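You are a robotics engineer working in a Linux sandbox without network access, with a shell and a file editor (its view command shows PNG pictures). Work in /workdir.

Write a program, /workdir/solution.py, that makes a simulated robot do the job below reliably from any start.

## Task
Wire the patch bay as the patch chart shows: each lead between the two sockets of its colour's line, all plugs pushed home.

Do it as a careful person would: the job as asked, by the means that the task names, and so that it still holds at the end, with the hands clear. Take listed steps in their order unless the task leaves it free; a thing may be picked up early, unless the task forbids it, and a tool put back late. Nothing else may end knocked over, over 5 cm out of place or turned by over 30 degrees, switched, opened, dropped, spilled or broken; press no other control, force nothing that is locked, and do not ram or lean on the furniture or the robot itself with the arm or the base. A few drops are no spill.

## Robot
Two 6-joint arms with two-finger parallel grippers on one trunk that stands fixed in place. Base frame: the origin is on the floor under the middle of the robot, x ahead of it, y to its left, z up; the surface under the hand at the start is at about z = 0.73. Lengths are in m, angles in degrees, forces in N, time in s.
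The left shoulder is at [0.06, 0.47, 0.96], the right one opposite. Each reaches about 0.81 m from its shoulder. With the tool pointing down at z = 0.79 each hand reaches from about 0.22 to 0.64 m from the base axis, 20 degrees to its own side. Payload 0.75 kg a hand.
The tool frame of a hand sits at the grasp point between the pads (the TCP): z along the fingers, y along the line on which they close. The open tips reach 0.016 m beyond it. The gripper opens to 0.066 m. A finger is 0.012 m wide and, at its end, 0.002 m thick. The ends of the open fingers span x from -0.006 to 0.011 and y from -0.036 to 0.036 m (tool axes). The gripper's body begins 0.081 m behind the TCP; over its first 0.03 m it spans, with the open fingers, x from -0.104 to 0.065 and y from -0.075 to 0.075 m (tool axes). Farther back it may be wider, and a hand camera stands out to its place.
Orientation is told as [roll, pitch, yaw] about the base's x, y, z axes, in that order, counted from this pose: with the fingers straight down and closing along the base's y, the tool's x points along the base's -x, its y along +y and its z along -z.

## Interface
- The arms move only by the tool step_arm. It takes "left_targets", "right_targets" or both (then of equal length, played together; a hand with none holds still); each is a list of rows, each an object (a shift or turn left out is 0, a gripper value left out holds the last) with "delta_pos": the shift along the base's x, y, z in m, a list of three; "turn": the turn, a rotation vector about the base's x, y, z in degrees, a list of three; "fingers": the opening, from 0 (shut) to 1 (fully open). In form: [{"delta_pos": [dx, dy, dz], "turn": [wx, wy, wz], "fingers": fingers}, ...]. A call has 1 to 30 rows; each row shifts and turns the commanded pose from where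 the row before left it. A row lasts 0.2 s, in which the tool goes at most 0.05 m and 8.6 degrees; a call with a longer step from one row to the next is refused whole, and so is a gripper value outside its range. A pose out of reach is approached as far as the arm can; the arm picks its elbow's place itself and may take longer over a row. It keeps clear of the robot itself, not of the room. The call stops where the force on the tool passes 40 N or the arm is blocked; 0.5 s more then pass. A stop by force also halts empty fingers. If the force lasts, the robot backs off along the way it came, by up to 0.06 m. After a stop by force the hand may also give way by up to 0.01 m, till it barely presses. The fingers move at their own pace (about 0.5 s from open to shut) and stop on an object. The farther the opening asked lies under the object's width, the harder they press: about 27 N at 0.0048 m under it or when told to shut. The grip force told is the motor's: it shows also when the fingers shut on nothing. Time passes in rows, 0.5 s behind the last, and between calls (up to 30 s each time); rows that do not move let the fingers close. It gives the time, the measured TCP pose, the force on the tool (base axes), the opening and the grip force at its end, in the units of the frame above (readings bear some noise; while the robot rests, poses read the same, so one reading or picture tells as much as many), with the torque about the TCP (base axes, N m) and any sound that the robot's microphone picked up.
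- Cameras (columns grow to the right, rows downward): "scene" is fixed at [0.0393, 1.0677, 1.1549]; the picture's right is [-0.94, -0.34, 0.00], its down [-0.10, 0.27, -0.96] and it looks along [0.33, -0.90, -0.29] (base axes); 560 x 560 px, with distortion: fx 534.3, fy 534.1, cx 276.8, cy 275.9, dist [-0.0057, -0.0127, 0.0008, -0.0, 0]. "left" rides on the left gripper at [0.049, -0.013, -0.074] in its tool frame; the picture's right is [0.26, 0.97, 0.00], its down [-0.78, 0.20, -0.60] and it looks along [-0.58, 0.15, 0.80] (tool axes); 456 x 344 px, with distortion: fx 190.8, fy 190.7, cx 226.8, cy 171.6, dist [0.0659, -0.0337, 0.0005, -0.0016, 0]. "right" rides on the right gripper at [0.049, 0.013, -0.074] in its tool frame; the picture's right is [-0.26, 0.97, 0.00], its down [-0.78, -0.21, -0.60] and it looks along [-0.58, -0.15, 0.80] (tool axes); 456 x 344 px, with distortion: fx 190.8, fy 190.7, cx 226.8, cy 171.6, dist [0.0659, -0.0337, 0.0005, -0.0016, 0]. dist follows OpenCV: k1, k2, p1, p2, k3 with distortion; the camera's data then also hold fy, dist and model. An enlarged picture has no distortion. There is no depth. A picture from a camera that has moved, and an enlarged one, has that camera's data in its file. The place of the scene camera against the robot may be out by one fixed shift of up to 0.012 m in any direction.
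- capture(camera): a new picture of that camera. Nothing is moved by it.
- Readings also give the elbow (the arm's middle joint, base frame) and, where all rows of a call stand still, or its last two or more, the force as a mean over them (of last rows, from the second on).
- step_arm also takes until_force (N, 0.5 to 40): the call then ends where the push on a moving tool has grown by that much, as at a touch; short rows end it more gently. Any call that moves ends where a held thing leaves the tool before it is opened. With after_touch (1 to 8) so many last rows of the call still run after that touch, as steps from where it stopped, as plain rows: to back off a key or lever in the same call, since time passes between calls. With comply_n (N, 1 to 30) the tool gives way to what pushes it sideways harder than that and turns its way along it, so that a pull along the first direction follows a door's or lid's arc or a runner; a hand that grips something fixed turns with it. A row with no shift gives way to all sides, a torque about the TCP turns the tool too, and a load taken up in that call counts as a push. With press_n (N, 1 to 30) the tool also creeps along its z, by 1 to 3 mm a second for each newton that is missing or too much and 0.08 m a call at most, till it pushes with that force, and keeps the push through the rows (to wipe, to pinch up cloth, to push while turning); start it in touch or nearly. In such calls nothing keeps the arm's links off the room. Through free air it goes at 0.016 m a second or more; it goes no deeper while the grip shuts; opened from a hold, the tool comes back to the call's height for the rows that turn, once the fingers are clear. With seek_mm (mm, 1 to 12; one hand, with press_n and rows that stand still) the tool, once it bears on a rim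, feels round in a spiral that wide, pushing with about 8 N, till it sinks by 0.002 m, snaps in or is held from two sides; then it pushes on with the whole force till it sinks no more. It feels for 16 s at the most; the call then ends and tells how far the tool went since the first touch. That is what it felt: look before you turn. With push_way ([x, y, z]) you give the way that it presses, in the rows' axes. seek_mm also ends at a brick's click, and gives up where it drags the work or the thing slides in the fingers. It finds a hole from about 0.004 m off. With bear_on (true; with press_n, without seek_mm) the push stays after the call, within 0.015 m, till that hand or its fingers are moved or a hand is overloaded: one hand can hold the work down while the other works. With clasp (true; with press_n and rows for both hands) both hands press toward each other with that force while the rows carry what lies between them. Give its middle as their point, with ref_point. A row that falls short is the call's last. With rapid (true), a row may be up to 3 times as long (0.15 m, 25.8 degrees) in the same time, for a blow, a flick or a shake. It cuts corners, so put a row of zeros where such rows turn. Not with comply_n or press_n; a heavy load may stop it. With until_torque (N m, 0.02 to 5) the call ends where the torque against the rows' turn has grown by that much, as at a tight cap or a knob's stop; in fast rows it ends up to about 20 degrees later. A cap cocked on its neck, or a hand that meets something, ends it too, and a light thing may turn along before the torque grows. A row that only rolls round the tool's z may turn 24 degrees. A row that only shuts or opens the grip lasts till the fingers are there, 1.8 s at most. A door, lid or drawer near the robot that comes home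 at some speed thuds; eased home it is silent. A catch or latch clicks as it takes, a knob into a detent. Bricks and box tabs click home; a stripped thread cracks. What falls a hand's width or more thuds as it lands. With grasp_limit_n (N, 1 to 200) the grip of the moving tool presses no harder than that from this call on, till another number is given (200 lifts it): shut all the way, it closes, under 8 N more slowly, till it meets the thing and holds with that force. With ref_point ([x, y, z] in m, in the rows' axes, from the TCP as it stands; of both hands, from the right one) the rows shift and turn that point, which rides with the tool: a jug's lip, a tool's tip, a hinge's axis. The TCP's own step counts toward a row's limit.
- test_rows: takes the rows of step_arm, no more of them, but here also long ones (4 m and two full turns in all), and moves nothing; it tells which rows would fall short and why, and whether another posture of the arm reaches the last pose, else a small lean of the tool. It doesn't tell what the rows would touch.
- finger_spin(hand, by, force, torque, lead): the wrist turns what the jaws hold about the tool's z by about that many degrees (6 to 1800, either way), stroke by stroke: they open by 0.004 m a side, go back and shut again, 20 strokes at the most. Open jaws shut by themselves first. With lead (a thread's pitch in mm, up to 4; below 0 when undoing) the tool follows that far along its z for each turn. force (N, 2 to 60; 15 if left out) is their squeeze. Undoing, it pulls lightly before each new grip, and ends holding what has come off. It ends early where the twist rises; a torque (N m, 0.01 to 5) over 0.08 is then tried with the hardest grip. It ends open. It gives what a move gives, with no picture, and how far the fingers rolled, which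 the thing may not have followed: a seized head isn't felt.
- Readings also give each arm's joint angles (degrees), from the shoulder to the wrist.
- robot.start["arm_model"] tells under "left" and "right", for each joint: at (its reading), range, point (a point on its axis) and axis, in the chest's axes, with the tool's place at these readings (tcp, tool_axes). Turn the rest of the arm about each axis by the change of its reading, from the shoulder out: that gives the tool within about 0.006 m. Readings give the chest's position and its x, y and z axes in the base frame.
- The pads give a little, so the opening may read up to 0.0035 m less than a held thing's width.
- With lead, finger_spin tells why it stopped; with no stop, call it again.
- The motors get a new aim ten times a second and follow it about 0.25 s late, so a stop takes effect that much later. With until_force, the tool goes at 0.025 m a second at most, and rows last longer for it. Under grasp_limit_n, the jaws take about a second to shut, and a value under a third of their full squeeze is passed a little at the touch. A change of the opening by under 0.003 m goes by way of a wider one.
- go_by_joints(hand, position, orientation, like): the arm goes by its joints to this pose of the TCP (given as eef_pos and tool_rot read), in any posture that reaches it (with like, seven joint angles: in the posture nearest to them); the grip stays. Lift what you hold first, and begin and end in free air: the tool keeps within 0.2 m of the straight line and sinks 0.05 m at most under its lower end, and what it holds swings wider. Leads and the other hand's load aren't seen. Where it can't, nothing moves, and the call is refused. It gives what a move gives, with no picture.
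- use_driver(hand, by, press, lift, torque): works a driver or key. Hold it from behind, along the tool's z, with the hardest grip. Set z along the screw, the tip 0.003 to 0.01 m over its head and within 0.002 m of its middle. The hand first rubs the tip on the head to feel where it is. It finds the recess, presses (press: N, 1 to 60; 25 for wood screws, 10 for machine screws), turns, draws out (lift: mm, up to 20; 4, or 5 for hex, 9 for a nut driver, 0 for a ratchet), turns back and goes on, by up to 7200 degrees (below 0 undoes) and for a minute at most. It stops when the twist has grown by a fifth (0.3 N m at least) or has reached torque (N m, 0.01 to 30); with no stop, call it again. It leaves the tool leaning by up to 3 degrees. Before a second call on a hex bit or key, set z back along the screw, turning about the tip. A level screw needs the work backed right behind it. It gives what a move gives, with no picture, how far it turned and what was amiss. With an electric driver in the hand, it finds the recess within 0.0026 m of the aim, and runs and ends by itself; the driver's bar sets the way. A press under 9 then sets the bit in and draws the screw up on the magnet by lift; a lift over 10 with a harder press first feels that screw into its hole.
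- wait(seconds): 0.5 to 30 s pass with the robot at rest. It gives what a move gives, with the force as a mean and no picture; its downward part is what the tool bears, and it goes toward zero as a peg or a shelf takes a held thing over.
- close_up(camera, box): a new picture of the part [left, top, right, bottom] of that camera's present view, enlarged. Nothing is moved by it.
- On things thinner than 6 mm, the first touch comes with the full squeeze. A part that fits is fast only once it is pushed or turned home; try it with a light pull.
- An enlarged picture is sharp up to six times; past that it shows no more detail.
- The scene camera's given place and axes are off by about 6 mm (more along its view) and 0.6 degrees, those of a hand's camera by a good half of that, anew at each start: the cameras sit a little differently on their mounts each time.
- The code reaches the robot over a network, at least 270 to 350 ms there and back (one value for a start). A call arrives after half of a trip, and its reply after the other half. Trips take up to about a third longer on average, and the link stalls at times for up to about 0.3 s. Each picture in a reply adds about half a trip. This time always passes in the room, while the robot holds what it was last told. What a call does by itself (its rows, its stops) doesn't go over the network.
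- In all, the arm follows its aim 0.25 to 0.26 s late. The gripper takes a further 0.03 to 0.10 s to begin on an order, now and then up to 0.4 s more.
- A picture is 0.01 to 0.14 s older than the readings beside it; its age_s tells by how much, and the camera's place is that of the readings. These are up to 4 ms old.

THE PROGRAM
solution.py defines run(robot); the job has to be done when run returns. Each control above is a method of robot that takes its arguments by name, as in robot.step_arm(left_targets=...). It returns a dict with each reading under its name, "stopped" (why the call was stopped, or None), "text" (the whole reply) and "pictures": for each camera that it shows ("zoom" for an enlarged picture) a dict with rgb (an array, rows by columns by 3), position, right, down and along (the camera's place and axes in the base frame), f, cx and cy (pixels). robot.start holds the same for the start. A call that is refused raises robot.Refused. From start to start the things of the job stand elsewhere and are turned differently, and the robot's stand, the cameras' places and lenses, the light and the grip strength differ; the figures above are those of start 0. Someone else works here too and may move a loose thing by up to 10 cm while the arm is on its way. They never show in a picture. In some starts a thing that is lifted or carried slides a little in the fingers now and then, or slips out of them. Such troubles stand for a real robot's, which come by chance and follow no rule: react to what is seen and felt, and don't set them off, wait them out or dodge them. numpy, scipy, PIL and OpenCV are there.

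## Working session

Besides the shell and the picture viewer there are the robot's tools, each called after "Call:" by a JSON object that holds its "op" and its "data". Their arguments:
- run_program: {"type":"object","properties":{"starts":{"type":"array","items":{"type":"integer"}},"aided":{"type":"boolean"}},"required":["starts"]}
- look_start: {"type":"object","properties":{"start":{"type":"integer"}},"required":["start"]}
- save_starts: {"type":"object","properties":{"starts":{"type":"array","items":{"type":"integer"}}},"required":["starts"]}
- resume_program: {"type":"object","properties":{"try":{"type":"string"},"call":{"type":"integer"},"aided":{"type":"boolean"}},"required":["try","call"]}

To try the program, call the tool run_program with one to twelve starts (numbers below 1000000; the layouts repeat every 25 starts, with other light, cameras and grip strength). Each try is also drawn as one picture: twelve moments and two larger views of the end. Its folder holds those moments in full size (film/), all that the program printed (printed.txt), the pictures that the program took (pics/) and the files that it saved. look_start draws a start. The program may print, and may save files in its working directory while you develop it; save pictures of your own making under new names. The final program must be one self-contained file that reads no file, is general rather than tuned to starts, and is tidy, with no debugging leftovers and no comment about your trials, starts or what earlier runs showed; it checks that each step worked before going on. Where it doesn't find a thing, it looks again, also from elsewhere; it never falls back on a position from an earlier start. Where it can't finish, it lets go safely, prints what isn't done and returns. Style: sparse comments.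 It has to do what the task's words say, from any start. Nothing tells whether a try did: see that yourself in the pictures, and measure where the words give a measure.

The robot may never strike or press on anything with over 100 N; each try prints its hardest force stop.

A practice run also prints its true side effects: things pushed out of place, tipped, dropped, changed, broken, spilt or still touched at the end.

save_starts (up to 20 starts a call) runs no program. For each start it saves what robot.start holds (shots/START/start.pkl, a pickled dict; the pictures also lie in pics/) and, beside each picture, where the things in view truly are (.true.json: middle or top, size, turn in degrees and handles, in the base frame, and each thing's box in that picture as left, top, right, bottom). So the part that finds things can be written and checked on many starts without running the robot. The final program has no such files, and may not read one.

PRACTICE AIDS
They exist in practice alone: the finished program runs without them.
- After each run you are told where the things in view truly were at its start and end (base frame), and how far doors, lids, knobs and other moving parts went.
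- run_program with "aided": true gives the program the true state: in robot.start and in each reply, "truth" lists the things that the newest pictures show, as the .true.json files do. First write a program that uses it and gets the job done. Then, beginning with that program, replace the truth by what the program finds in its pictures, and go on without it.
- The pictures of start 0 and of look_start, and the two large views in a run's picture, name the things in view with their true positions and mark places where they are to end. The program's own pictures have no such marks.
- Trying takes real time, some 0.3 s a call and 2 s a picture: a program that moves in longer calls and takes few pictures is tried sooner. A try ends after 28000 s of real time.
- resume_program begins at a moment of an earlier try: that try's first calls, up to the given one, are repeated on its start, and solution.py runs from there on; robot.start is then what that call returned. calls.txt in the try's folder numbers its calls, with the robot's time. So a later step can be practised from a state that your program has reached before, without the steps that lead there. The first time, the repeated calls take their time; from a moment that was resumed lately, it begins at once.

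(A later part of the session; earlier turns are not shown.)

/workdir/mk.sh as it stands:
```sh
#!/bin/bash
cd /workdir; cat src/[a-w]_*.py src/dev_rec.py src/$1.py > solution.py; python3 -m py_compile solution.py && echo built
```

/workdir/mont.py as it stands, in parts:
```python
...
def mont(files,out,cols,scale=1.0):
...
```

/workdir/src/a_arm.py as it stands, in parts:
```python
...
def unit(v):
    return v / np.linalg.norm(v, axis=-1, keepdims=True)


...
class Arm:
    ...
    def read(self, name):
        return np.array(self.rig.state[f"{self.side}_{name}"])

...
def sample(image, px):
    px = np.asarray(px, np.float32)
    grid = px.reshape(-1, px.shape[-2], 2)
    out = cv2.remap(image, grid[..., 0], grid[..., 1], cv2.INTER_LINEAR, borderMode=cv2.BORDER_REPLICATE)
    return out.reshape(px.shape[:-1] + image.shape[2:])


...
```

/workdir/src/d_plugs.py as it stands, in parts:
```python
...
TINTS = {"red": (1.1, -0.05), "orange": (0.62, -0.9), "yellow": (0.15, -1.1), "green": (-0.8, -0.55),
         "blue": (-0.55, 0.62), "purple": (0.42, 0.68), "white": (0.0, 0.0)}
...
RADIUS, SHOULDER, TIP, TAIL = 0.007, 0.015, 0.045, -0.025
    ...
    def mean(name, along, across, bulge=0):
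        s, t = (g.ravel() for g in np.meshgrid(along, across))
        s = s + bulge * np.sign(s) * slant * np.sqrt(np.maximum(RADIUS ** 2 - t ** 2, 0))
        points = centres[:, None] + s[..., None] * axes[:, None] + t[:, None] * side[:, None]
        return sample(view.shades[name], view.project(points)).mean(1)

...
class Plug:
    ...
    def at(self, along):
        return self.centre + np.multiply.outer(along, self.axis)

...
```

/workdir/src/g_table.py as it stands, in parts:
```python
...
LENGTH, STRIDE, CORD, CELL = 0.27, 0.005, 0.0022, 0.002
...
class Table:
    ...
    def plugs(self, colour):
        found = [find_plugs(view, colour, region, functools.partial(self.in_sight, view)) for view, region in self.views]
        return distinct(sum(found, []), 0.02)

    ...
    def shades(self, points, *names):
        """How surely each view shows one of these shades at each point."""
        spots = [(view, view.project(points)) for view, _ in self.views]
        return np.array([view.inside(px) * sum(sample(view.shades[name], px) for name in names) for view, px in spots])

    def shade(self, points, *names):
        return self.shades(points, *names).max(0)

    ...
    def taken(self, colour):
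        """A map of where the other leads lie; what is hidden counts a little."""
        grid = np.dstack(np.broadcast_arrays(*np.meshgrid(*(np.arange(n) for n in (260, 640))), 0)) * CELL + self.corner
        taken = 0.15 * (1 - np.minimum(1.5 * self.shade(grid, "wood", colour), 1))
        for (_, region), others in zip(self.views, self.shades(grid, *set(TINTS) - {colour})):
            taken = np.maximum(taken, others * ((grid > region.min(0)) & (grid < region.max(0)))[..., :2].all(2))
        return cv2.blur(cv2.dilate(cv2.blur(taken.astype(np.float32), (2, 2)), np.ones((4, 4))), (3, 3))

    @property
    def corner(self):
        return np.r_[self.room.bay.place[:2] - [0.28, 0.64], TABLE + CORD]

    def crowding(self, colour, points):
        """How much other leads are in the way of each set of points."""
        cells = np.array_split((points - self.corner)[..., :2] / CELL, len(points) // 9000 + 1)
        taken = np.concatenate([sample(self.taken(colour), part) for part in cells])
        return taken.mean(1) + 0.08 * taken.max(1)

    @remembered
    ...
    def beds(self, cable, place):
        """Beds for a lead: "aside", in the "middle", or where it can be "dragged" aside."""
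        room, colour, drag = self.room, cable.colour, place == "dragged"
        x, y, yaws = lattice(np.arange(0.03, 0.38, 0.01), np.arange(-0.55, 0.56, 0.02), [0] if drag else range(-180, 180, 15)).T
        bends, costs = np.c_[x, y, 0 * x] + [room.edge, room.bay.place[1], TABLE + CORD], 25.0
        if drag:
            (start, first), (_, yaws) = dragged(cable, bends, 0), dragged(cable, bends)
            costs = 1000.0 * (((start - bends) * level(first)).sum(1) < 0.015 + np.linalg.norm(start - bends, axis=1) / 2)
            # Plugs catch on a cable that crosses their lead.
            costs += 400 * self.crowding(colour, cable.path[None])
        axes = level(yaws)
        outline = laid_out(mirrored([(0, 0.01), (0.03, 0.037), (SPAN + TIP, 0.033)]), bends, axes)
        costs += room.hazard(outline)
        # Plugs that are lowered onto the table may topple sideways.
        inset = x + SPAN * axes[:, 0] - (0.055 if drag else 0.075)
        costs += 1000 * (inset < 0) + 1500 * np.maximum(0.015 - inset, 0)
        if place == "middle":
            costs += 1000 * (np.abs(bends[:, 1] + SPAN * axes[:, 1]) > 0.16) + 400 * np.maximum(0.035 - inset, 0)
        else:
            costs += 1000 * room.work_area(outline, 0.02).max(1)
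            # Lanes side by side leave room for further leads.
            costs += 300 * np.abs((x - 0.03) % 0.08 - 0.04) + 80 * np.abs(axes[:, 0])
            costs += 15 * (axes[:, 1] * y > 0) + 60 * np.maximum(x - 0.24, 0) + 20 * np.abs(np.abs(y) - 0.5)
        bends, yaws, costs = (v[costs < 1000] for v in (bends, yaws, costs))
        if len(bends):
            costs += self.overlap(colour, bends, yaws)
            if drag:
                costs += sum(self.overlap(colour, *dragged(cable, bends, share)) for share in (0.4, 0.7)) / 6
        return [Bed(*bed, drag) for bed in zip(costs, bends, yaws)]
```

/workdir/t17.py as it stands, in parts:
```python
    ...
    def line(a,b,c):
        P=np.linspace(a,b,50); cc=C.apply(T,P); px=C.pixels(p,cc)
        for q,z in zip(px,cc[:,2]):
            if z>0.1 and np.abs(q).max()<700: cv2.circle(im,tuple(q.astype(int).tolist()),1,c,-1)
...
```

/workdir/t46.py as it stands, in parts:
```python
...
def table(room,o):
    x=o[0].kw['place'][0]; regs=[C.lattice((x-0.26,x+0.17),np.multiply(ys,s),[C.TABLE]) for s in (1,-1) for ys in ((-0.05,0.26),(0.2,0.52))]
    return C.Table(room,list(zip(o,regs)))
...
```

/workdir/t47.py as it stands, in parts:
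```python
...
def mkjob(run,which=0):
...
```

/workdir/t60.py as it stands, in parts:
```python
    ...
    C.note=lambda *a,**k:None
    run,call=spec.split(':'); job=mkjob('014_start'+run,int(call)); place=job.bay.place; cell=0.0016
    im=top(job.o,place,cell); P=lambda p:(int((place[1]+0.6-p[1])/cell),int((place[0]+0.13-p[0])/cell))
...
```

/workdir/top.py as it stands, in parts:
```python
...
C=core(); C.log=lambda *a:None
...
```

```bash
cd /workdir; cat src/d_plugs.py | head -130; cat > t64.py <<'EOF'
from t47 import *
ims=[]
for spec in sys.argv[1:]:
    run,call,col=spec.split(':'); job=mkjob('014_start'+run,int(call))
    T=job.table.taken(col)
    im=cv2.applyColorMap((np.clip(T,0,1)*255).astype(np.uint8),cv2.COLORMAP_JET)[...,::-1]
    im=np.ascontiguousarray(im.transpose(1,0,2)[::-1,::-1]); im=cv2.resize(im,None,fx=1.5,fy=1.5)
    cv2.putText(im,spec,(5,20),0,0.7,(255,255,255),2); ims.append(im)
    for c in job.order:
        cable=job.cable(c)
        if cable is None: continue
        tk=C.sample(job.table.taken(c),((cable.path[None]-job.table.corner)[...,:2]/C.CELL))[0]
        print(spec,c,round(tk.mean(),3),round(tk.max(),2),(tk>0.5).sum(), round(400*job.table.crowding(c,cable.path[None])[0]))
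mont(ims,'v/a.png',2,1.0)
EOF
python3 t64.py 2:0:red 0:0:yellow 9:0:white 10:0:green
```

```text
# ---------------------------------------------------------------- plugs

# Tints as the logarithms of red and of blue over green, with the panel as white.
TINTS = {"red": (1.1, -0.05), "orange": (0.62, -0.9), "yellow": (0.15, -1.1), "green": (-0.8, -0.55),
         "blue": (-0.55, 0.62), "purple": (0.42, 0.68), "white": (0.0, 0.0)}
# The table's tint, and how a deep shadow shifts every tint.
WOOD, SHADOW = np.array([0.26, -0.46]), np.array([0.14, -0.33])
# A plug's radius, and the places of its parts along it from the middle of its coloured body.
RADIUS, SHOULDER, TIP, TAIL = 0.007, 0.015, 0.045, -0.025


def ramp(value, zero, one):
    return np.clip((value - zero) / (one - zero), 0, 1).astype(np.float32)


def shades(view):
    """How surely each pixel has each lead's colour, or is black, grey or wood."""
    rgb = cv2.GaussianBlur(view.rgb.astype(np.float32) + 3, (0, 0), 0.7) / view.arm.white
    tint = np.log(rgb[..., ::2] / rgb[..., 1:2]) - WOOD
    value, plain = rgb.max(2), np.linalg.norm(tint, axis=2) < 0.15
    levels = view.arm.levels
    levels.append(np.median(value[plain]) if plain.sum() > 500 else np.percentile(value, 70))
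    value /= max(levels[-1], 0.9 * np.median(levels))
    tint -= ramp(np.log(value), -0.3, -1)[..., None] * SHADOW
    ways = np.array(list(TINTS.values())) - WOOD
    nearest = np.argmax(tint @ ways.T - (ways ** 2).sum(1) / 2, axis=2)
    lit = ramp(value, 0.25, 0.4)
    maps = {name: lit * (nearest == k) * ramp(tint @ way / (way @ way), 0.3, 0.7)
            for k, (name, way) in enumerate(zip(TINTS, ways))}
    maps["black"] = 1 - lit
    maps["grey"] = np.maximum(maps["white"], maps["black"])
    maps["white"] *= ramp(value, 0.65, 0.9)
    maps["wood"] = ramp(np.linalg.norm(tint, axis=2), 0.28, 0.14) * ramp(value, 0.2, 0.3)
    return maps


def climb(score, start, steps, rounds=4):
    """Pattern search for the best parameters; score takes many sets at once."""
    moves = lattice(*[(0, -1, 1)] * len(start))
    best, steps = np.array(start, float), np.array(steps, float)
    for _ in range(rounds):
        for _ in range(8):
            scores = score(best + moves * steps)
            best = best + moves[scores.argmax()] * steps
            if not scores.argmax():
                break
        steps /= 2
    return best, scores.max()


def plug_score(view, colour, centres, axes):
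    """How well plugs with these middles and directions match the picture, from 0 to 1."""
    sight = unit(centres - view.pose[:3, 3])
    side = unit(np.cross(axes, sight))
    lean = (axes * sight).sum(1, keepdims=True)
    slant = np.abs(lean) / np.sqrt(1 - lean ** 2)

    def mean(name, along, across, bulge=0):
        s, t = (g.ravel() for g in np.meshgrid(along, across))
        s = s + bulge * np.sign(s) * slant * np.sqrt(np.maximum(RADIUS ** 2 - t ** 2, 0))
        points = centres[:, None] + s[..., None] * axes[:, None] + t[:, None] * side[:, None]
        return sample(view.shades[name], view.project(points)).mean(1)

    length = np.linspace(-0.012, 0.012, 7)
    body = mean(colour, length, np.linspace(-0.0058, 0.0058, 5))
    beside = mean(colour, length, [-0.0082, 0.0082])
    ends = (mean(colour, [-0.0135, 0.0135], [-0.005, 0.005], 1) - mean(colour, [-0.0165, 0.0165], [-0.005, 0.005], 1))
    reach = np.linspace(0.025, 0.041, 6)
    pin = mean("grey", reach, [-0.0022, 0, 0.0022]) - 0.5 * mean("grey", reach, [-0.0042, 0.0042])
    relief = mean("black", [-0.019, -0.022], [-0.0015, 0.0015]) - mean("black", [0.019, 0.022], [-0.0015, 0.0015]) / 2
    cable = mean(colour, [-0.029, -0.033], [0]) - mean(colour, [0.029, 0.033], [0])
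    return 0.5 * body - 0.3 * beside + 0.15 * ends + 0.2 * pin + 0.1 * relief + 0.05 * cable


class Plug:
    def __init__(self, colour, centre, axis, score):
        self.colour, self.centre, self.axis, self.score = colour, centre, axis, score

    def at(self, along):
        return self.centre + np.multiply.outer(along, self.axis)

    def moved(self, T):
        return Plug(self.colour, apply(T, self.centre), T[:3, :3] @ self.axis, self.score)


def lying(params):
    x, y, yaw = params.T
    return np.c_[x, y, 0 * x + TABLE + RADIUS], np.c_[np.cos(yaw), np.sin(yaw), 0 * x]


def trailing(view, plug):
    """How well a cable shows behind a plug, farther out than a pin would reach."""
    ways = level(heading(-plug.axis) + np.arange(-40, 41, 4))
    points = plug.at(-0.03) + np.multiply.outer(np.arange(0.02, 0.036, 0.003), ways)
    return sample(view.shades[plug.colour], view.project(points)).mean(0).max()


def find_plugs(view, colour, region, in_sight=lambda point: True):
    """Plugs of this colour that lie on the table within the bounds of these points, the surest first."""
    cell, low, high = 0.0015, np.min(region, 0)[:2], np.max(region, 0)[:2]
    grid = np.dstack(np.broadcast_arrays(*np.ix_(*map(np.arange, low, high, (cell, cell))), TABLE + RADIUS))
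    px = view.project(grid)
    cover = cv2.GaussianBlur(sample(view.shades[colour], px) * view.inside(px), (0, 0), 0.005 / cell)
    seeds = grid[(cover == cv2.dilate(cover, np.ones((7, 7)))) & (cover > 0.5) & (cover < 0.97)]

    def score(params):
        return plug_score(view, colour, *lying(params))

    plugs = []
    for seed in filter(in_sight, seeds):
        turns = np.c_[np.tile(seed[:2], (36, 1)), np.arange(36) * 10 * DEG]
        scores = score(turns)
        if scores.max() < 0.3:
            continue
        first = turns[scores.argmax()]
        tries = [climb(score, first + [0, 0, flip], [0.002, 0.002, 6 * DEG]) for flip in (0, np.pi)]
        both = [Plug(colour, *(v[0] for v in lying(best[None])), value) for best, value in tries]
        plugs.append(max(both, key=lambda plug: plug.score + 0.25 * trailing(view, plug)))
    return distinct([p for p in plugs if p.score > 0.45], 0.012)


def triangulate(views, plug):
    """The plug as several views show it together; it may be propped up."""
    sight = plug.centre - views[-1].pose[:3, 3]

    def placed(params):
        x, y, rise, yaw, tilt = params.T[..., None]
        centres = plug.centre + x * X + y * Y + rise * sight / sight[2]
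2:0:red orange 0.072 0.45 0 43
2:0:red yellow 0.039 0.2 0 22
2:0:red blue 0.63 0.91 45 281
2:0:red purple 0.335 0.51 3 150
2:0:red red 0.101 0.26 0 49
2:0:red white 0.023 0.15 0 14
2:0:red green 0.056 0.15 0 27
0:0:yellow orange 0.003 0.08 0 4
0:0:yellow yellow 0.037 0.14 0 19
0:0:yellow blue 0.566 0.78 41 251
0:0:yellow purple 0.367 0.57 6 165
0:0:yellow red 0.275 0.85 7 137
0:0:yellow white 0.006 0.07 0 5
0:0:yellow green 0.086 0.93 3 64
9:0:white orange 0.13 0.41 0 65
9:0:white yellow 0.041 0.13 0 21
9:0:white blue 0.622 0.88 43 277
9:0:white purple 0.131 0.4 0 65
9:0:white red 0.175 0.32 0 80
9:0:white white 0.005 0.04 0 3
9:0:white green 0.05 0.15 0 25
10:0:green orange 0.033 0.33 0 24
10:0:green yellow 0.02 0.13 0 12
10:0:green blue 0.641 0.92 43 286
10:0:green purple 0.479 0.71 24 214
10:0:green red 0.209 0.97 9 114
10:0:green white 0.004 0.03 0 2
10:0:green green 0.059 0.15 0 28
```

View /workdir/v/a.png

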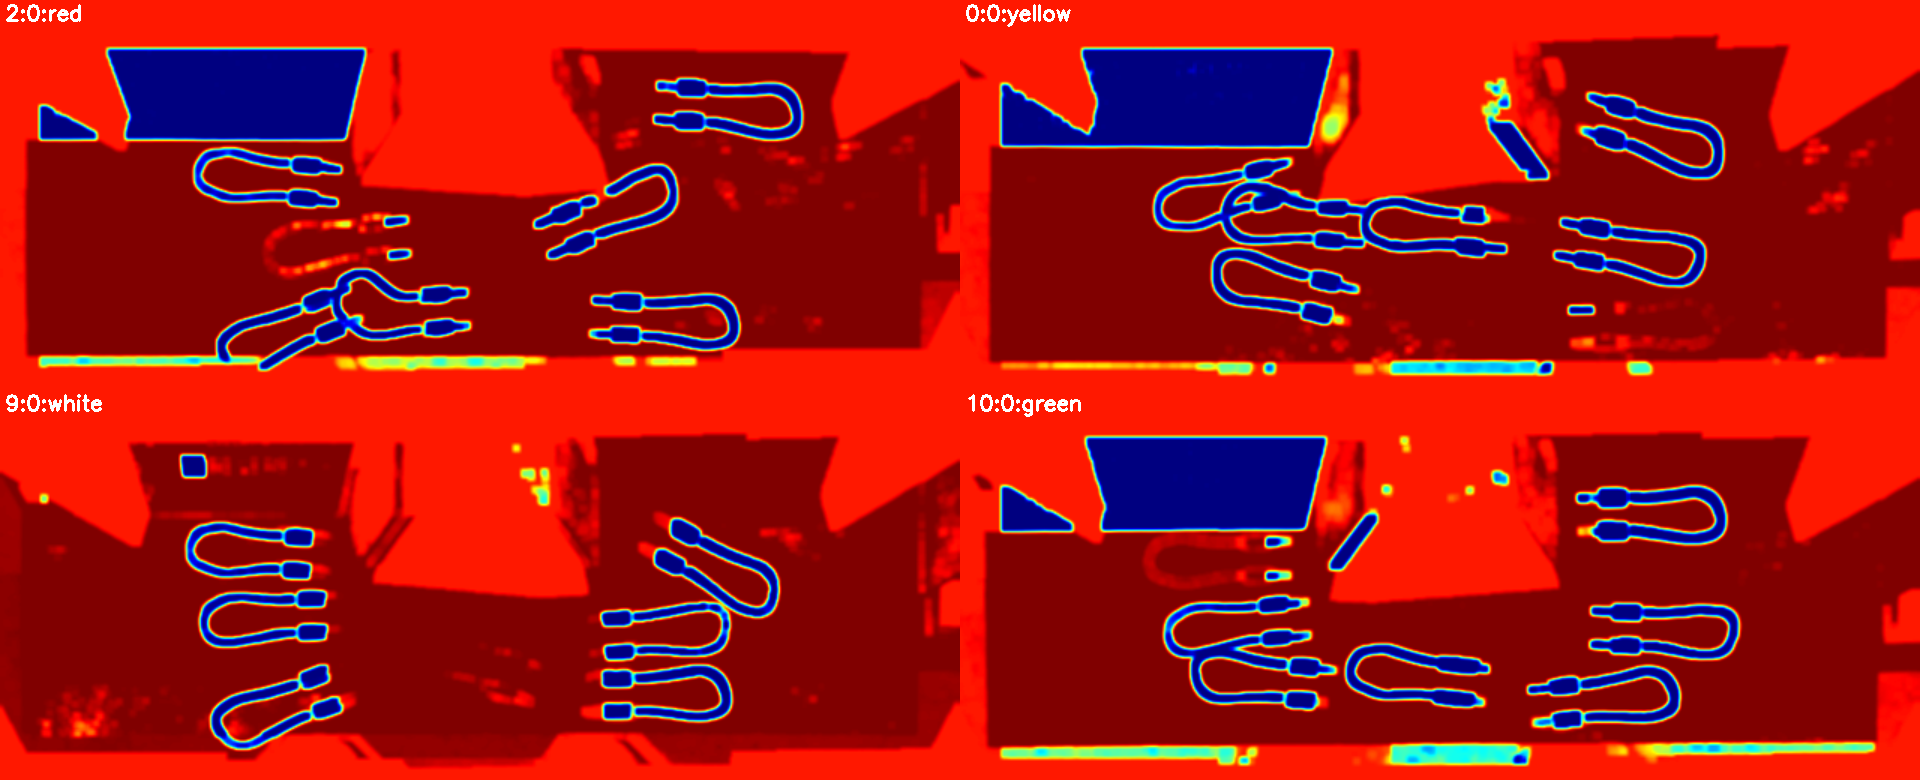

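```bash
cd /workdir; python3 - <<'EOF'
import re
p='src/g_table.py'; s=open(p).read()
old=s[s.index("        taken = 0.15 * (1 - np.minimum"):s.index("    @property\n    def corner")]
new='''        taken = 0.15 * (1 - np.minimum(1.5 * self.shade(grid, "wood"), 1))
        for (_, region), others in zip(self.views, self.shades(grid, *set(TINTS) - {colour})):
            taken = np.maximum(taken, others * ((grid > region.min(0)) & (grid < region.max(0)))[..., :2].all(2))
        own = cv2.dilate(1.0 * (self.shade(grid, colour) > 0.3), np.ones((5, 5)))
        for plug in self.plugs(colour)[:2]:
            cv2.line(own, *((plug.at(np.array([TAIL, TIP])) - self.corner)[:, :2] / CELL).round().astype(int).tolist(), 1, 7)
        return cv2.blur(cv2.dilate(cv2.blur(np.float32(taken * (1 - own)), (2, 2)), np.ones((4, 4))), (3, 3))

'''
s=s.replace(old,new)
s=s.replace('''    def crowding(self, colour, points):
        """How much other leads are in the way of each set of points."""
        cells = np.array_split((points - self.corner)[..., :2] / CELL, len(points) // 9000 + 1)
        taken = np.concatenate([sample(self.taken(colour), part) for part in cells])
        return taken.mean(1) + 0.08 * taken.max(1)
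''','''    def taken_at(self, colour, points):
        cells = np.array_split((points - self.corner)[..., :2] / CELL, len(points) // 9000 + 1)
        return np.concatenate([sample(self.taken(colour), part) for part in cells])

    def crowding(self, colour, points):
        """How much other leads are in the way of each set of points."""
        taken = self.taken_at(colour, points)
        return taken.mean(1) + 0.08 * taken.max(1)

    def crossed(self, cable):
        """Whether another lead shows on both sides of this cable somewhere."""
        aside = 0.009 * np.cross(Z, unit(np.gradient(cable.path, axis=0)))
        sides = self.taken_at(cable.colour, cable.path + [aside, -aside])
        return cv2.dilate(sides, np.ones((1, 7))).min(0).max() > 0.55
''')
s=s.replace("costs += 400 * self.crowding(colour, cable.path[None])","costs += 60 * self.crossed(cable)")
open(p,'w').write(s)
s=open('t64.py').read()
s=s.replace("round(400*job.table.crowding(c,cable.path[None])[0])","job.table.crossed(cable)")
open('t64.py','w').write(s)
EOF
./mk.sh x_full; python3 t64.py 2:0:blue 0:0:blue 9:0:white 10:0:purple; cp v/a.png v/b.png;  python3 t60.py 0:0 1:0 2:0 9:0 10:0 13:0 14:0 16:0
```

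```text
built
2:0:blue orange 0.03 0.15 0 False
2:0:blue yellow 0.0 0.0 0 False
2:0:blue blue 0.0 0.0 0 False
2:0:blue purple 0.0 0.0 0 False
2:0:blue red 0.0 0.0 0 False
2:0:blue white 0.0 0.0 0 False
2:0:blue green 0.0 0.0 0 False
0:0:blue orange 0.0 0.0 0 False
0:0:blue yellow 0.0 0.0 0 False
0:0:blue blue 0.0 0.0 0 False
0:0:blue purple 0.0 0.0 0 False
0:0:blue red 0.02 0.24 0 True
0:0:blue white 0.0 0.0 0 False
0:0:blue green 0.024 0.63 1 True
9:0:white orange 0.029 0.17 0 False
9:0:white yellow 0.0 0.0 0 False
9:0:white blue 0.0 0.0 0 False
9:0:white purple 0.0 0.0 0 False
9:0:white red 0.0 0.0 0 False
9:0:white white 0.0 0.0 0 False
9:0:white green 0.0 0.0 0 False
10:0:purple orange 0.0 0.0 0 False
10:0:purple yellow 0.0 0.0 0 False
10:0:purple blue 0.0 0.0 0 False
10:0:purple purple 0.0 0.0 0 False
10:0:purple red 0.027 0.21 0 False
10:0:purple white 0.0 0.0 0 False
10:0:purple green 0.0 0.0 0 False
## 0:0 [0.455 0.068]
      ===== yellow drag aside right 0 0 0 24 65 [-0.159 -0.55 ] 98
         t 1.4      ===== blue drag aside right 0 180 0 0 65 [-0.099 -0.51 ] 90
         t 1.6      ===== red lift aside left 15 180 0 31 0 [-0.119  0.51 ] -90
         t 2.0      ===== white lift aside left 10 0 30 66 0 [-0.019  0.55 ] -120
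         t 3.7      ===== green lift aside left 0 180 0 25 0 [-0.099  0.51 ] -90
         t 2.5
## 1:0 [ 0.486 -0.003]
      ===== yellow lift aside right 6 180 0 49 65 [-0.146 -0.37 ] -90
         t 2.2      ===== blue lift aside right 16 0 0 32 65 [-0.146 -0.55 ] 90
         t 1.4      ===== purple drag aside right 5 0 15 4 0 [ 0.004 -0.49 ] 90
         t 1.8      ===== red lift aside left 1 180 0 25 0 [-0.086  0.51 ] -90
         t 1.5      ===== white lift aside right 25 180 30 26 0 [-0.086 -0.55 ] 90
         t 1.7
## 2:0 [ 0.492 -0.093]
      ===== yellow drag aside right 1 0 0 24 65 [-0.152 -0.55 ] 98
         t 1.8      ===== blue drag aside right 5 0 15 14 65 [-0.022 -0.49 ] 92
         t 1.5      ===== red drag aside left 0 0 0 3 0 [-0.092  0.55 ] -91
         t 1.4      ===== white lift aside right 17 180 30 25 0 [-0.092 -0.51 ] 90
         t 1.6      ===== green drag aside left 4 0 0 4 65 [-0.012  0.49 ] -87
         t 1.4
## 9:0 [ 0.483 -0.048]
      ===== yellow drag aside right 3 0 0 20 65 [-0.144 -0.55 ] 95
         t 1.4      ===== blue lift aside right 0 0 0 50 65 [-0.134 -0.37 ] -90
         t 1.7      ===== red drag aside left 0 180 0 3 0 [-0.074  0.51 ] -88
         t 2.2      ===== white lift aside right 13 0 15 47 0 [-0.074 -0.53 ] 105
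         t 2.0
## 10:0 [0.438 0.009]
      ===== yellow drag aside right 2 0 0 6 65 [-0.168 -0.55 ] 91
         t 1.8      ===== blue drag aside right 0 180 0 4 65 [-0.088 -0.51 ] 88
         t 2.5      ===== red drag aside left 1 0 0 18 0 [-0.088  0.55 ] -88
         t 2.1      ===== white lift aside right 25 0 30 28 0 [-0.088 -0.55 ] 90
         t 2.4      ===== green lift aside left 8 0 15 26 0 [-0.008  0.55 ] -90
         t 2.2
## 13:0 [0.488 0.005]
      ===== yellow lift aside right 1 0 0 31 65 [-0.145 -0.51 ] 90
         t 2.0      ===== blue drag aside right 5 0 15 9 65 [-0.055 -0.49 ] 90
         t 2.0      ===== red lift aside left 11 0 0 63 0 [-0.165  0.37 ] 75
         t 2.0      ===== white lift aside left 9 0 30 87 65 [-0.175  0.37 ] 60
         t 1.6
## 14:0 [0.424 0.062]
      ===== yellow drag aside right 11 180 -15 7 65 [-0.163 -0.53 ] 89
         t 1.5      ===== blue drag aside right 0 180 0 6 65 [-0.073 -0.51 ] 88
         t 1.9      ===== red drag aside left 0 0 0 11 0 [-0.063  0.55 ] -91
         t 1.7      ===== white lift aside left 0 180 0 49 0 [-0.093  0.37 ] 90
         t 1.9      ===== green lift aside left 9 180 0 49 0 [-0.023  0.37 ] 90
         t 1.8
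## 16:0 [ 0.447 -0.036]
      ===== yellow lift aside right 6 180 -15 32 65 [-0.158 -0.55 ] 90
         t 1.8      ===== blue drag aside right 0 0 0 14 65 [-0.108 -0.53 ] 93
         t 1.3      ===== red drag aside left 0 0 0 4 0 [-0.098  0.55 ] -88
         t 1.3      ===== white lift aside left 29 0 -15 26 65 [-0.098  0.53 ] -90
         t 1.5      ===== green lift aside left 8 0 0 26 0 [-0.098  0.53 ] -90
         t 1.8
```

View /workdir/v/a.png

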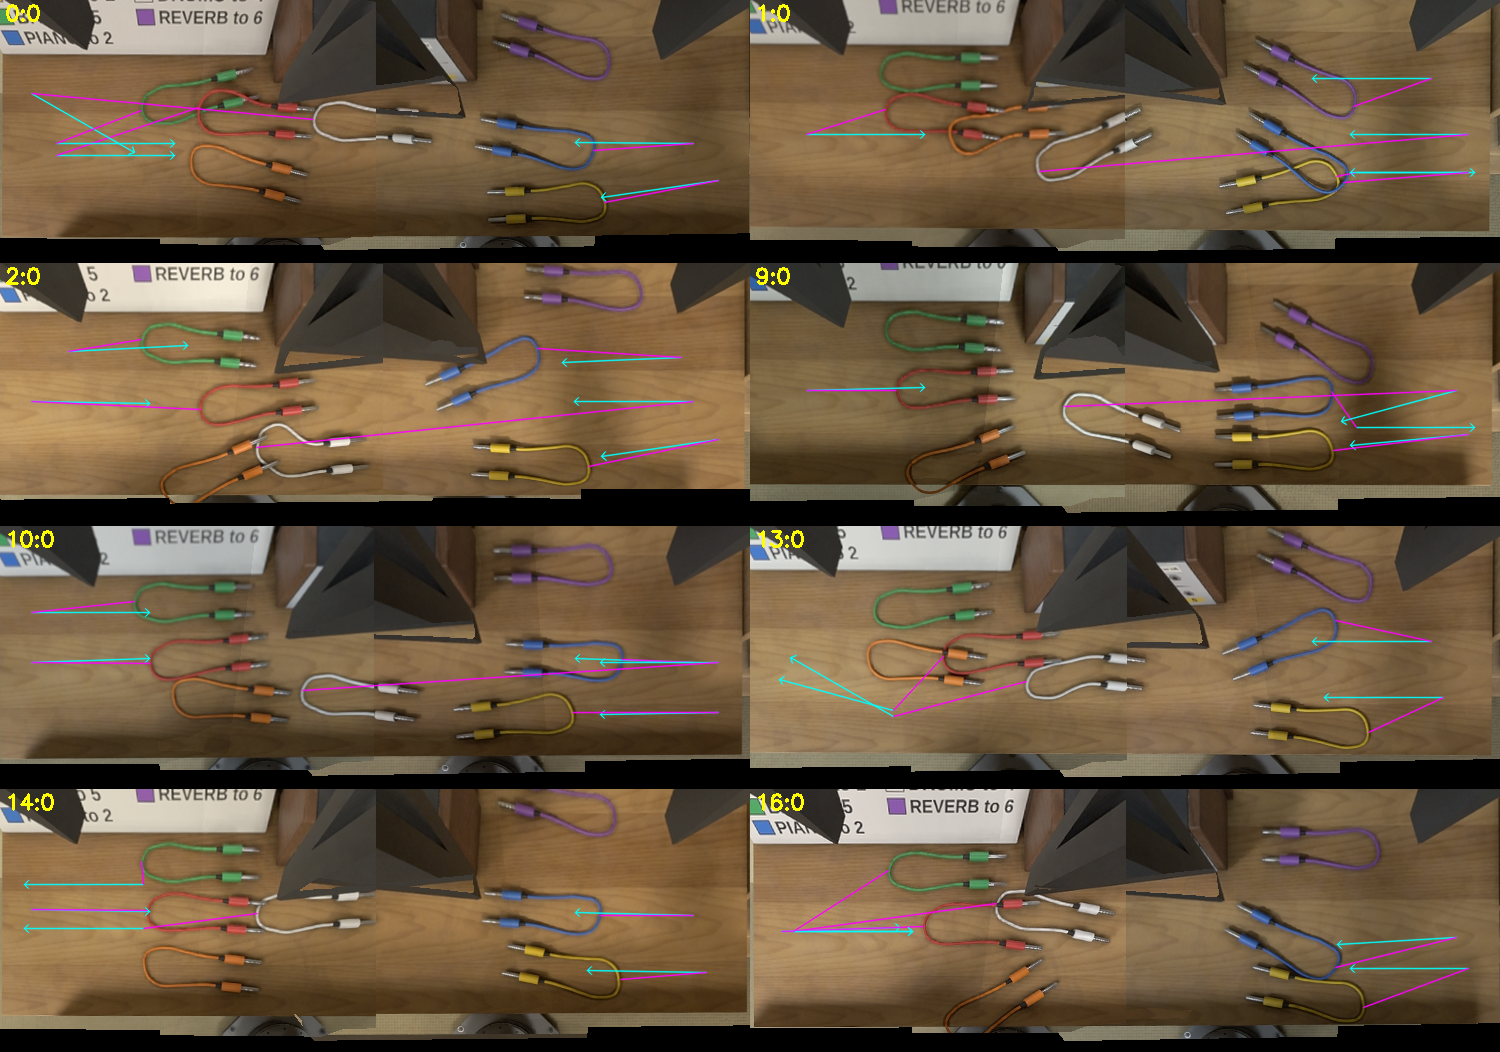

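```bash
cd /workdir; cat src/h_insert.py; sed -n 130,250p src/d_plugs.py; cat sumlog.py; ps aux | grep -c memlog
```

```text
# ---------------------------------------------------------------- gripping and plugging in

GAPE, RELEASE, PINCH, HOME = 0.028, 0.022, 0.018, 0.0295
# A cable is carried with so light a squeeze that it slips out rather than pull the bay along.
CABLE_SQUEEZE = 4


def finger_corners(opening):
    return FINGERTIP + lattice((-0.006, 0.006), (-opening / 2, opening / 2), [0])


def grasp_pose(plug, pitch, roll, along=-0.003, opening=2 * RADIUS):
    """The tool's pose for gripping a plug, with the lowest corner of the fingertips level with its underside."""
    R = aimed(heading(plug.axis), pitch + np.arcsin(plug.axis[2]) / DEG, roll)
    depth = RADIUS - 0.0008 + ((finger_corners(opening) - FINGERTIP) @ R[2]).min()
    return pose(R, plug.at(along) - R @ FINGERTIP - R[:, 2] * depth / R[2, 2])


def pinch_pose(point, yaw, pitch):
    """The tool's pose that has its fingertips at this point."""
    R = aimed(yaw, pitch)
    return pose(R, point - R @ FINGERTIP + 0.004 * abs(R[2, 0]) * Z)


def raised(T, height):
    """The tool's pose drawn up in the plane of its fingers."""
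    return shifted(T, height * unit(Z - T[2, 1] * T[:3, 1]))


def pitch_of(held):
    return np.arctan2(held.axis[2], -held.axis[0]) / DEG


def carrying(held, centre, yaw, roll=0, tilt=0):
    """The tool's pose that has the held plug's middle here, and its pin raised by about this tilt."""
    R = aimed(yaw, np.clip(pitch_of(held), -15, 35) + tilt, roll)
    return pose(R, centre - R @ held.centre)


def setting_down(held, plug, roll):
    """The tool's pose that lays the held plug on the table where this one is."""
    T = carrying(held, plug.centre, heading(plug.axis), roll)
    under = apply(T, held.at(np.array([TAIL, -SHOULDER, SHOULDER, TIP])))[:, 2] - [0.003, RADIUS, RADIUS, 0.003]
    return shifted(T, (TABLE + 0.001 - min(*under, *apply(T, finger_corners(RELEASE))[:, 2])) * Z)


def insertion_pose(held, mouth, roll, tip):
    """The tool's pose that has the held plug's tip at this place in the frame of a socket's mouth."""
    across = unit(np.cross(np.cross(held.axis, Y), held.axis))
    in_tool = pose(np.c_[held.axis, across, np.cross(held.axis, across)], held.at(TIP))
    return mouth @ pose(rot(X * roll * DEG), tip) @ inv(in_tool)


def firm(held):
    """Whether the pads hold enough of the plug's body to push it home."""
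    along = (FINGERTIP[0] - held.centre[0]) / held.axis[0]
    return -0.013 < along < 0.007 and held.at(along)[2] < 0.0155 and 8 < pitch_of(held) < 45


class Insertion:
    """Brings a held plug into a socket. Lengths here are in millimetres, in the frame of the socket's mouth."""

    NUDGES = [(0, 0), (0, 0), (0, 0.8), (0, -0.8), (1.2, 0), (-1.2, 0), (0, 1.5), (0, -1.5)]

    def __init__(self, arm, bay, held, socket, roll):
        self.arm, self.bay, self.held, self.socket, self.roll = arm, bay, held, socket, roll
        self.mouth, self.snapped, self.jammed = bay.mouth(socket), False, False

    def pose(self, *tip):
        return insertion_pose(self.held, self.mouth, self.roll, np.array(tip) / 1000)

    def joints(self, *tip):
        q = self.arm.solve(self.pose(*tip))
        if q is None:
            raise Trouble("the socket is out of reach")
        return q

    @property
    def tip(self):
        return 1000 * apply(inv(self.mouth) @ self.arm.tool, self.held.at(TIP))

    def through(self, tips):
        self.arm.steer(self.arm.aims([self.arm.q] + [self.joints(*tip) for tip in tips]))

    def sight(self, hole=True):
        """Measures anew how the plug sits in the fingers and where the hole is."""
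        arm = self.arm
        note('standoff', colour=self.held.colour, held=vars(self.held), sock=self.socket)
        plug = apply(arm.tool, self.held.at(np.array([-0.03, 0.05])))
        view = arm.rig.look(arm, np.r_[plug, apply(self.mouth, [0.008 * Z])])
        held = find_held(view, self.held)
        log('held', round(held.score, 2), held.centre * 1000, round(pitch_of(held), 1), arm.opening)
        if arm.opening < 0.008 or held.score < 0.5:
            raise Trouble("the plug is no longer in the fingers")
        self.held = held
        if not firm(held):
            raise Trouble("the plug has slid in the fingers")
        mouth = self.bay.find_hole(view, self.socket) if hole else self.mouth
        if mouth is not None:
            self.mouth = mouth
        return mouth is not None

    def enter(self, y, z):
        """Feels the tip into the hole."""
        self.arm.move(self.pose(-4, y, z), step=0.005)
        log('near', self.tip)
        if abs(self.tip[1] - y) > 2 or abs(self.tip[2] - z) > 1:
            self.arm.move(self.pose(-2.5, y, z), step=0.005)
            log('near', self.tip)
        if np.hypot(*self.tip[1:]) > 7:
            raise Trouble("the plug is held back")
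        wobble = [(2.5 + k / 10, y + 2 * np.sin(k * np.pi / 2.5), z + 0.9 * np.sin(k * np.pi / 7.5)) for k in range(16)]
        self.through([(x, y, z) for x in (-1.5, -0.5, 0.5, 1.5)] + wobble)
        log('poke', self.tip)
        trim = np.array([0.0, y, z])
        for _ in range(2):
            if self.tip[0] > 2.5:
                break
            trim[1:] += [y, z] - self.tip[1:]
            self.through([trim / 2 + 2.5 * X, trim + 2.5 * X, trim + 3 * X, trim + 4 * X])
            log('again', self.tip)
        if self.tip[0] > 1.5:
            self.through([(x, 0, 0) for x in (5.5, 7, 8)])
            log('confirm', self.tip)
        return self.tip[0] > 5 and np.hypot(*self.tip[1:]) < 4

    def push(self):
        """Pushes along the socket, harder only as needed, till the plug snaps home."""
        arm, sounds = self.arm, self.arm.rig.sounds
        force, trim, heard = 0, np.zeros(6), len(sounds)
        for _ in range(16):
            depth = self.tip[0]
            goal, here = self.joints(min(depth + 5, 33), 0, 0), self.joints(depth, 0, 0)
            aim = goal + arm.PLAY * np.sign(goal - here) + arm.give(self.held.centre, force * self.mouth[:3, 0]) + trim
            stopped = arm.steer(np.linspace(arm.aim, aim, 5)[1:])["stopped"]
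            log('push', force, self.tip)
            if stopped or "snap" in sounds[heard:] or force >= 20 or self.tip[0] > 33:
                break
            trim += 0.6 * (self.joints(self.tip[0], 0, 0) - arm.q)
            force += 4 * (self.tip[0] - depth < 2.5)
        arm.steer(np.linspace(arm.aim, self.joints(self.tip[0], 0, 0), 5)[1:])
        log('unloaded', self.tip)
        self.snapped = "snap" in sounds[heard:] and self.tip[0] > 24

    def finish(self):
        for _ in range(2):
            self.push()
            if self.snapped:
                return
            self.sight(hole=False)
            if self.tip[0] > 27.5:
                return
        self.jammed = self.tip[0] < 21
        raise Trouble("the plug does not go home")

    def resume(self):
        self.sight(hole=False)
        self.finish()

    def withdraw(self):
        if self.tip[0] > -22:
            self.through([(x, 0, 0) for x in np.arange(self.tip[0], -22, -4)])
        self.arm.move(self.pose(-30, 0, 35), step=0.012)

    def run(self):
        misses = 0
        for y, z in self.NUDGES:
            self.arm.move(self.pose(-14, -1.5 * self.arm.sign, 0), step=0.008)
            if not self.sight():
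                misses += 1
                if misses > 1:
                    raise Trouble("the socket was not seen")
            elif self.enter(y, z):
                return self.finish()
        raise Trouble("the plug did not find the socket")
        centres = plug.centre + x * X + y * Y + rise * sight / sight[2]
        return centres, np.cos(tilt) * level(yaw[:, 0]) + np.sin(tilt) * Z

    def score(params):
        return np.mean([plug_score(view, plug.colour, *placed(params)) for view in views], 0)

    starts = lattice([0], [0], np.arange(0, 0.06, 0.003), [heading(plug.axis)], np.arange(-40, 41, 10) * DEG)
    best, value = climb(score, starts[score(starts).argmax()], [0.001, 0.001, 0.003, 3, 5 * DEG], 2)
    return Plug(plug.colour, *(v[0] for v in placed(best[None])), value)


def distinct(plugs, gap):
    kept = []
    for plug in sorted(plugs, key=lambda p: -p.score):
        if all(np.linalg.norm(plug.centre - p.centre) > gap for p in kept):
            kept.append(plug)
    return kept


# Points on a plug's edges, seen from behind: place along it, radius, angle round it, and slope if on a flank.
FAR, NEAR = np.r_[112:145:8, -144:-111:8], np.r_[-60:61:12]
EDGES = np.array(
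    [(place, radius, angle * DEG, np.nan) for place, radius, angles in (
        (-0.0242, 0.0029, FAR), (-0.0152, 0.0041, NEAR), (-0.0147, 0.0063, FAR), (0.0148, 0.0068, NEAR),
        (0.0442, 0.003, NEAR)) for angle in angles]
    + [(place, radius + slope * (place - first), side * 90 * DEG, slope) for first, last, radius, slope in (
        (-0.023, -0.017, 0.0031, 0.12), (-0.012, 0.012, 0.0067, 0), (0.026, 0.043, 0.0031, 0))
       for place in np.linspace(first, last, 8) for side in (1, -1)])


def outlines(centres, axes, eye):
    """Points on the edges of many plugs, and the edges' normals across the line of sight."""
    place, radius, angle, slope = EDGES.T[..., None]
    centres, axes, flank = centres[:, None], axes[:, None], ~np.isnan(slope)
    side = unit(np.cross(axes, centres - eye))
    near = np.cross(axes, side)
    angle = angle - flank * np.sign(angle) * radius / ((eye - centres) * near).sum(2, keepdims=True)
    out = np.cos(angle) * near + np.sin(angle) * side
    points = centres + place * axes + radius * out
    tangents = np.where(flank, axes + np.nan_to_num(slope) * out, np.cos(angle) * side - np.sin(angle) * near)
    return points, unit(np.cross(tangents, points - eye))


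def edge_score(view, centres, axes, upto=TIP):
    points, normals = (v[:, EDGES[:, 0] <= upto] for v in outlines(centres, axes, view.pose[:3, 3]))
    a, b = (sample(view.soft, view.project(points + s * normals)) for s in (0.0005, -0.0005))
    return np.minimum(np.linalg.norm(a - b, axis=2) / 2, 1).mean(1)


def edge_offsets(view, points, normals, reach):
    """How far along the normals the picture's edges lie, and how distinct they are."""
    cell = 0.25 * np.linalg.norm(points[0] - view.pose[:3, 3]) / view.lens["f"]
    t = np.arange(-int(2 * reach / cell) - 4, int(2 * reach / cell) + 5) * cell
    line = sample(view.soft, view.project(points[:, None] + t[:, None] * normals[:, None]))
    step, t = np.linalg.norm(line[:, 8:] - line[:, :-8], axis=2), t[4:-4]
    step = cv2.blur(step, (3, 1))
    peak = (step == cv2.dilate(step, np.ones((1, 7)))) * np.sqrt(step) * np.exp(-0.5 * (t / reach) ** 2)
    best = peak.argmax(1)
    return t[best], ramp(step[np.arange(len(best)), best], 0.15, 0.8) * (np.abs(t[best]) < 1.9 * reach)


def fit_outline(view, plug, spread):
    """The plug nearby whose outline follows the picture; spread is for its shift and turn in the tool's axes."""
    prior, R = plug, np.kron(np.eye(2), view.tool[:3, :3])
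    weights = R @ np.diag(np.array(spread) ** -2.0) @ R.T
    for reach in (0.0006, 0.0004, 0.0003):
        points, normals = (v[0] for v in outlines(plug.centre[None], plug.axis[None], view.pose[:3, 3]))
        offsets, trust = edge_offsets(view, points, normals, reach)
        trust *= view.inside(view.project(points), 3)
        J = np.c_[normals, np.cross(points - plug.centre, normals)]
        back = np.r_[prior.centre - plug.centre, np.cross(plug.axis, prior.axis)]
        step = np.zeros(6)
        for _ in range(5):
            w = trust / (1 + ((offsets - J @ step) / (0.5 * reach)) ** 2) / 0.0004 ** 2
            step = np.linalg.solve(J.T * w @ J + weights, J.T @ (w * offsets) + weights @ back)
        agreed = np.mean(trust * (np.abs(offsets - J @ step) < 0.0003))
        plug = Plug(plug.colour, plug.centre + step[:3], rot(step[3:]) @ plug.axis, agreed)
    return plug


def find_held(view, guess):
    """The plug between the fingers, in the tool frame."""
    R = view.tool[:3, :3]

    def placed(params):
        along, y, lift, tilt = params.T[..., None]
        up = np.cross(Y, guess.axis)
        centres = guess.centre + along * guess.axis + y * Y + lift * up
        return apply(view.tool, centres), (np.cos(tilt) * guess.axis + np.sin(tilt) * up) @ R.T

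    def score(params):
        return edge_score(view, *placed(params))

    fits = []
    for slide, tilt in ((2, 4), (8, 12), (14, 36)):
        grid = lattice(range(-slide, slide + 1), (-0.8, 0, 0.8), [0], range(-tilt, tilt + 1, 2))
        grid *= [0.001, 0.001, 0.001, DEG]
        for start in grid[np.argsort(-score(grid))[:2]]:
            best = climb(score, start, [0.0005, 0.0003, 0.001, DEG], 2)[0]
            plug = Plug(guess.colour, *(v[0] for v in placed(best[None])), 0)
            fits.append(fit_outline(view, plug, [0.002, 0.0007, 0.002, DEG, 5 * DEG, DEG]))
        plug = max(fits, key=lambda p: p.score)
        if plug.score > 0.8:
            break
    return plug.moved(inv(view.tool))


def find_seated(view, colour, mouth):
    """The plug that stands in a socket, in the frame of its mouth, or None."""
    places = lattice(np.arange(-0.046, -0.008, 0.0005), np.arange(-0.003, 0.0031, 0.0005), [0])
    centres, axes = apply(mouth, places), np.tile(mouth[:3, 0], (len(places), 1))
    edges, tints = edge_score(view, centres, axes, SHOULDER), plug_score(view, colour, centres, axes)
    best = np.argmax(edges + tints / 2)
    log('seated', colour, places[best, :2] * 1000, round(edges[best], 2), round(tints[best], 2))
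    return Plug(colour, places[best], X, edges[best]) if edges[best] > 0.6 and tints[best] > 0.3 else None
import sys,re,glob
for d in sorted(glob.glob(f'runs/{sys.argv[1]}_start*')):
    if len(sys.argv)>2 and d.split('start')[1] not in sys.argv[2:]: continue
    try: L=open(d+'/log.txt')
    except OSError: continue
    print('##',d); line=''
    for l in L:
        m=re.match(r'\[(\d+) t=([\d.]+)\] (.*)',l)
        if not m: continue
        n,t,x=m.groups()
        if x.startswith('====='):
            if line: print(line)
            x=re.sub(r"np.float\d+\((-?\d+)[.\d]*\)",r'\1',x[6:]); x=re.sub(r"array|[(),']",'',x); x=re.sub(r'\s+',' ',x)
            line=f'{n:>4} {float(t):5.0f} '+x.replace('left','L').replace('right','R')+' :'
        elif x.startswith('set down'): line+=' SETDOWN'
        elif x.startswith('poke'): line+=' p'
        elif x.startswith('confirm'): line+='c'
        elif x.startswith('covered'): line+=' ('+x+')'
        elif x.startswith('tight'): line+=' tight'
        elif 'snap' in x: line+=' snap'
        elif 'pop' in x: line+=' POP'
        elif 'thud' in x: line+=' THUD'
        elif x.startswith('seated'): line+=' seat'+re.sub(r'\s+',' ',x[x.index('['):])
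        elif x.startswith('TROUBLE'): line+=' !'+x[8:].replace('the ','').replace('<run_path>.Trouble: ','')
        elif x.startswith('  ') and 'step_arm' in x and 'None' not in x[:20]: line+=' STOP('+x[11:45].strip()+')'
        elif x.startswith('HOME'): line+='\n'+x[x.index('setb'):]
    print(line)
2
```

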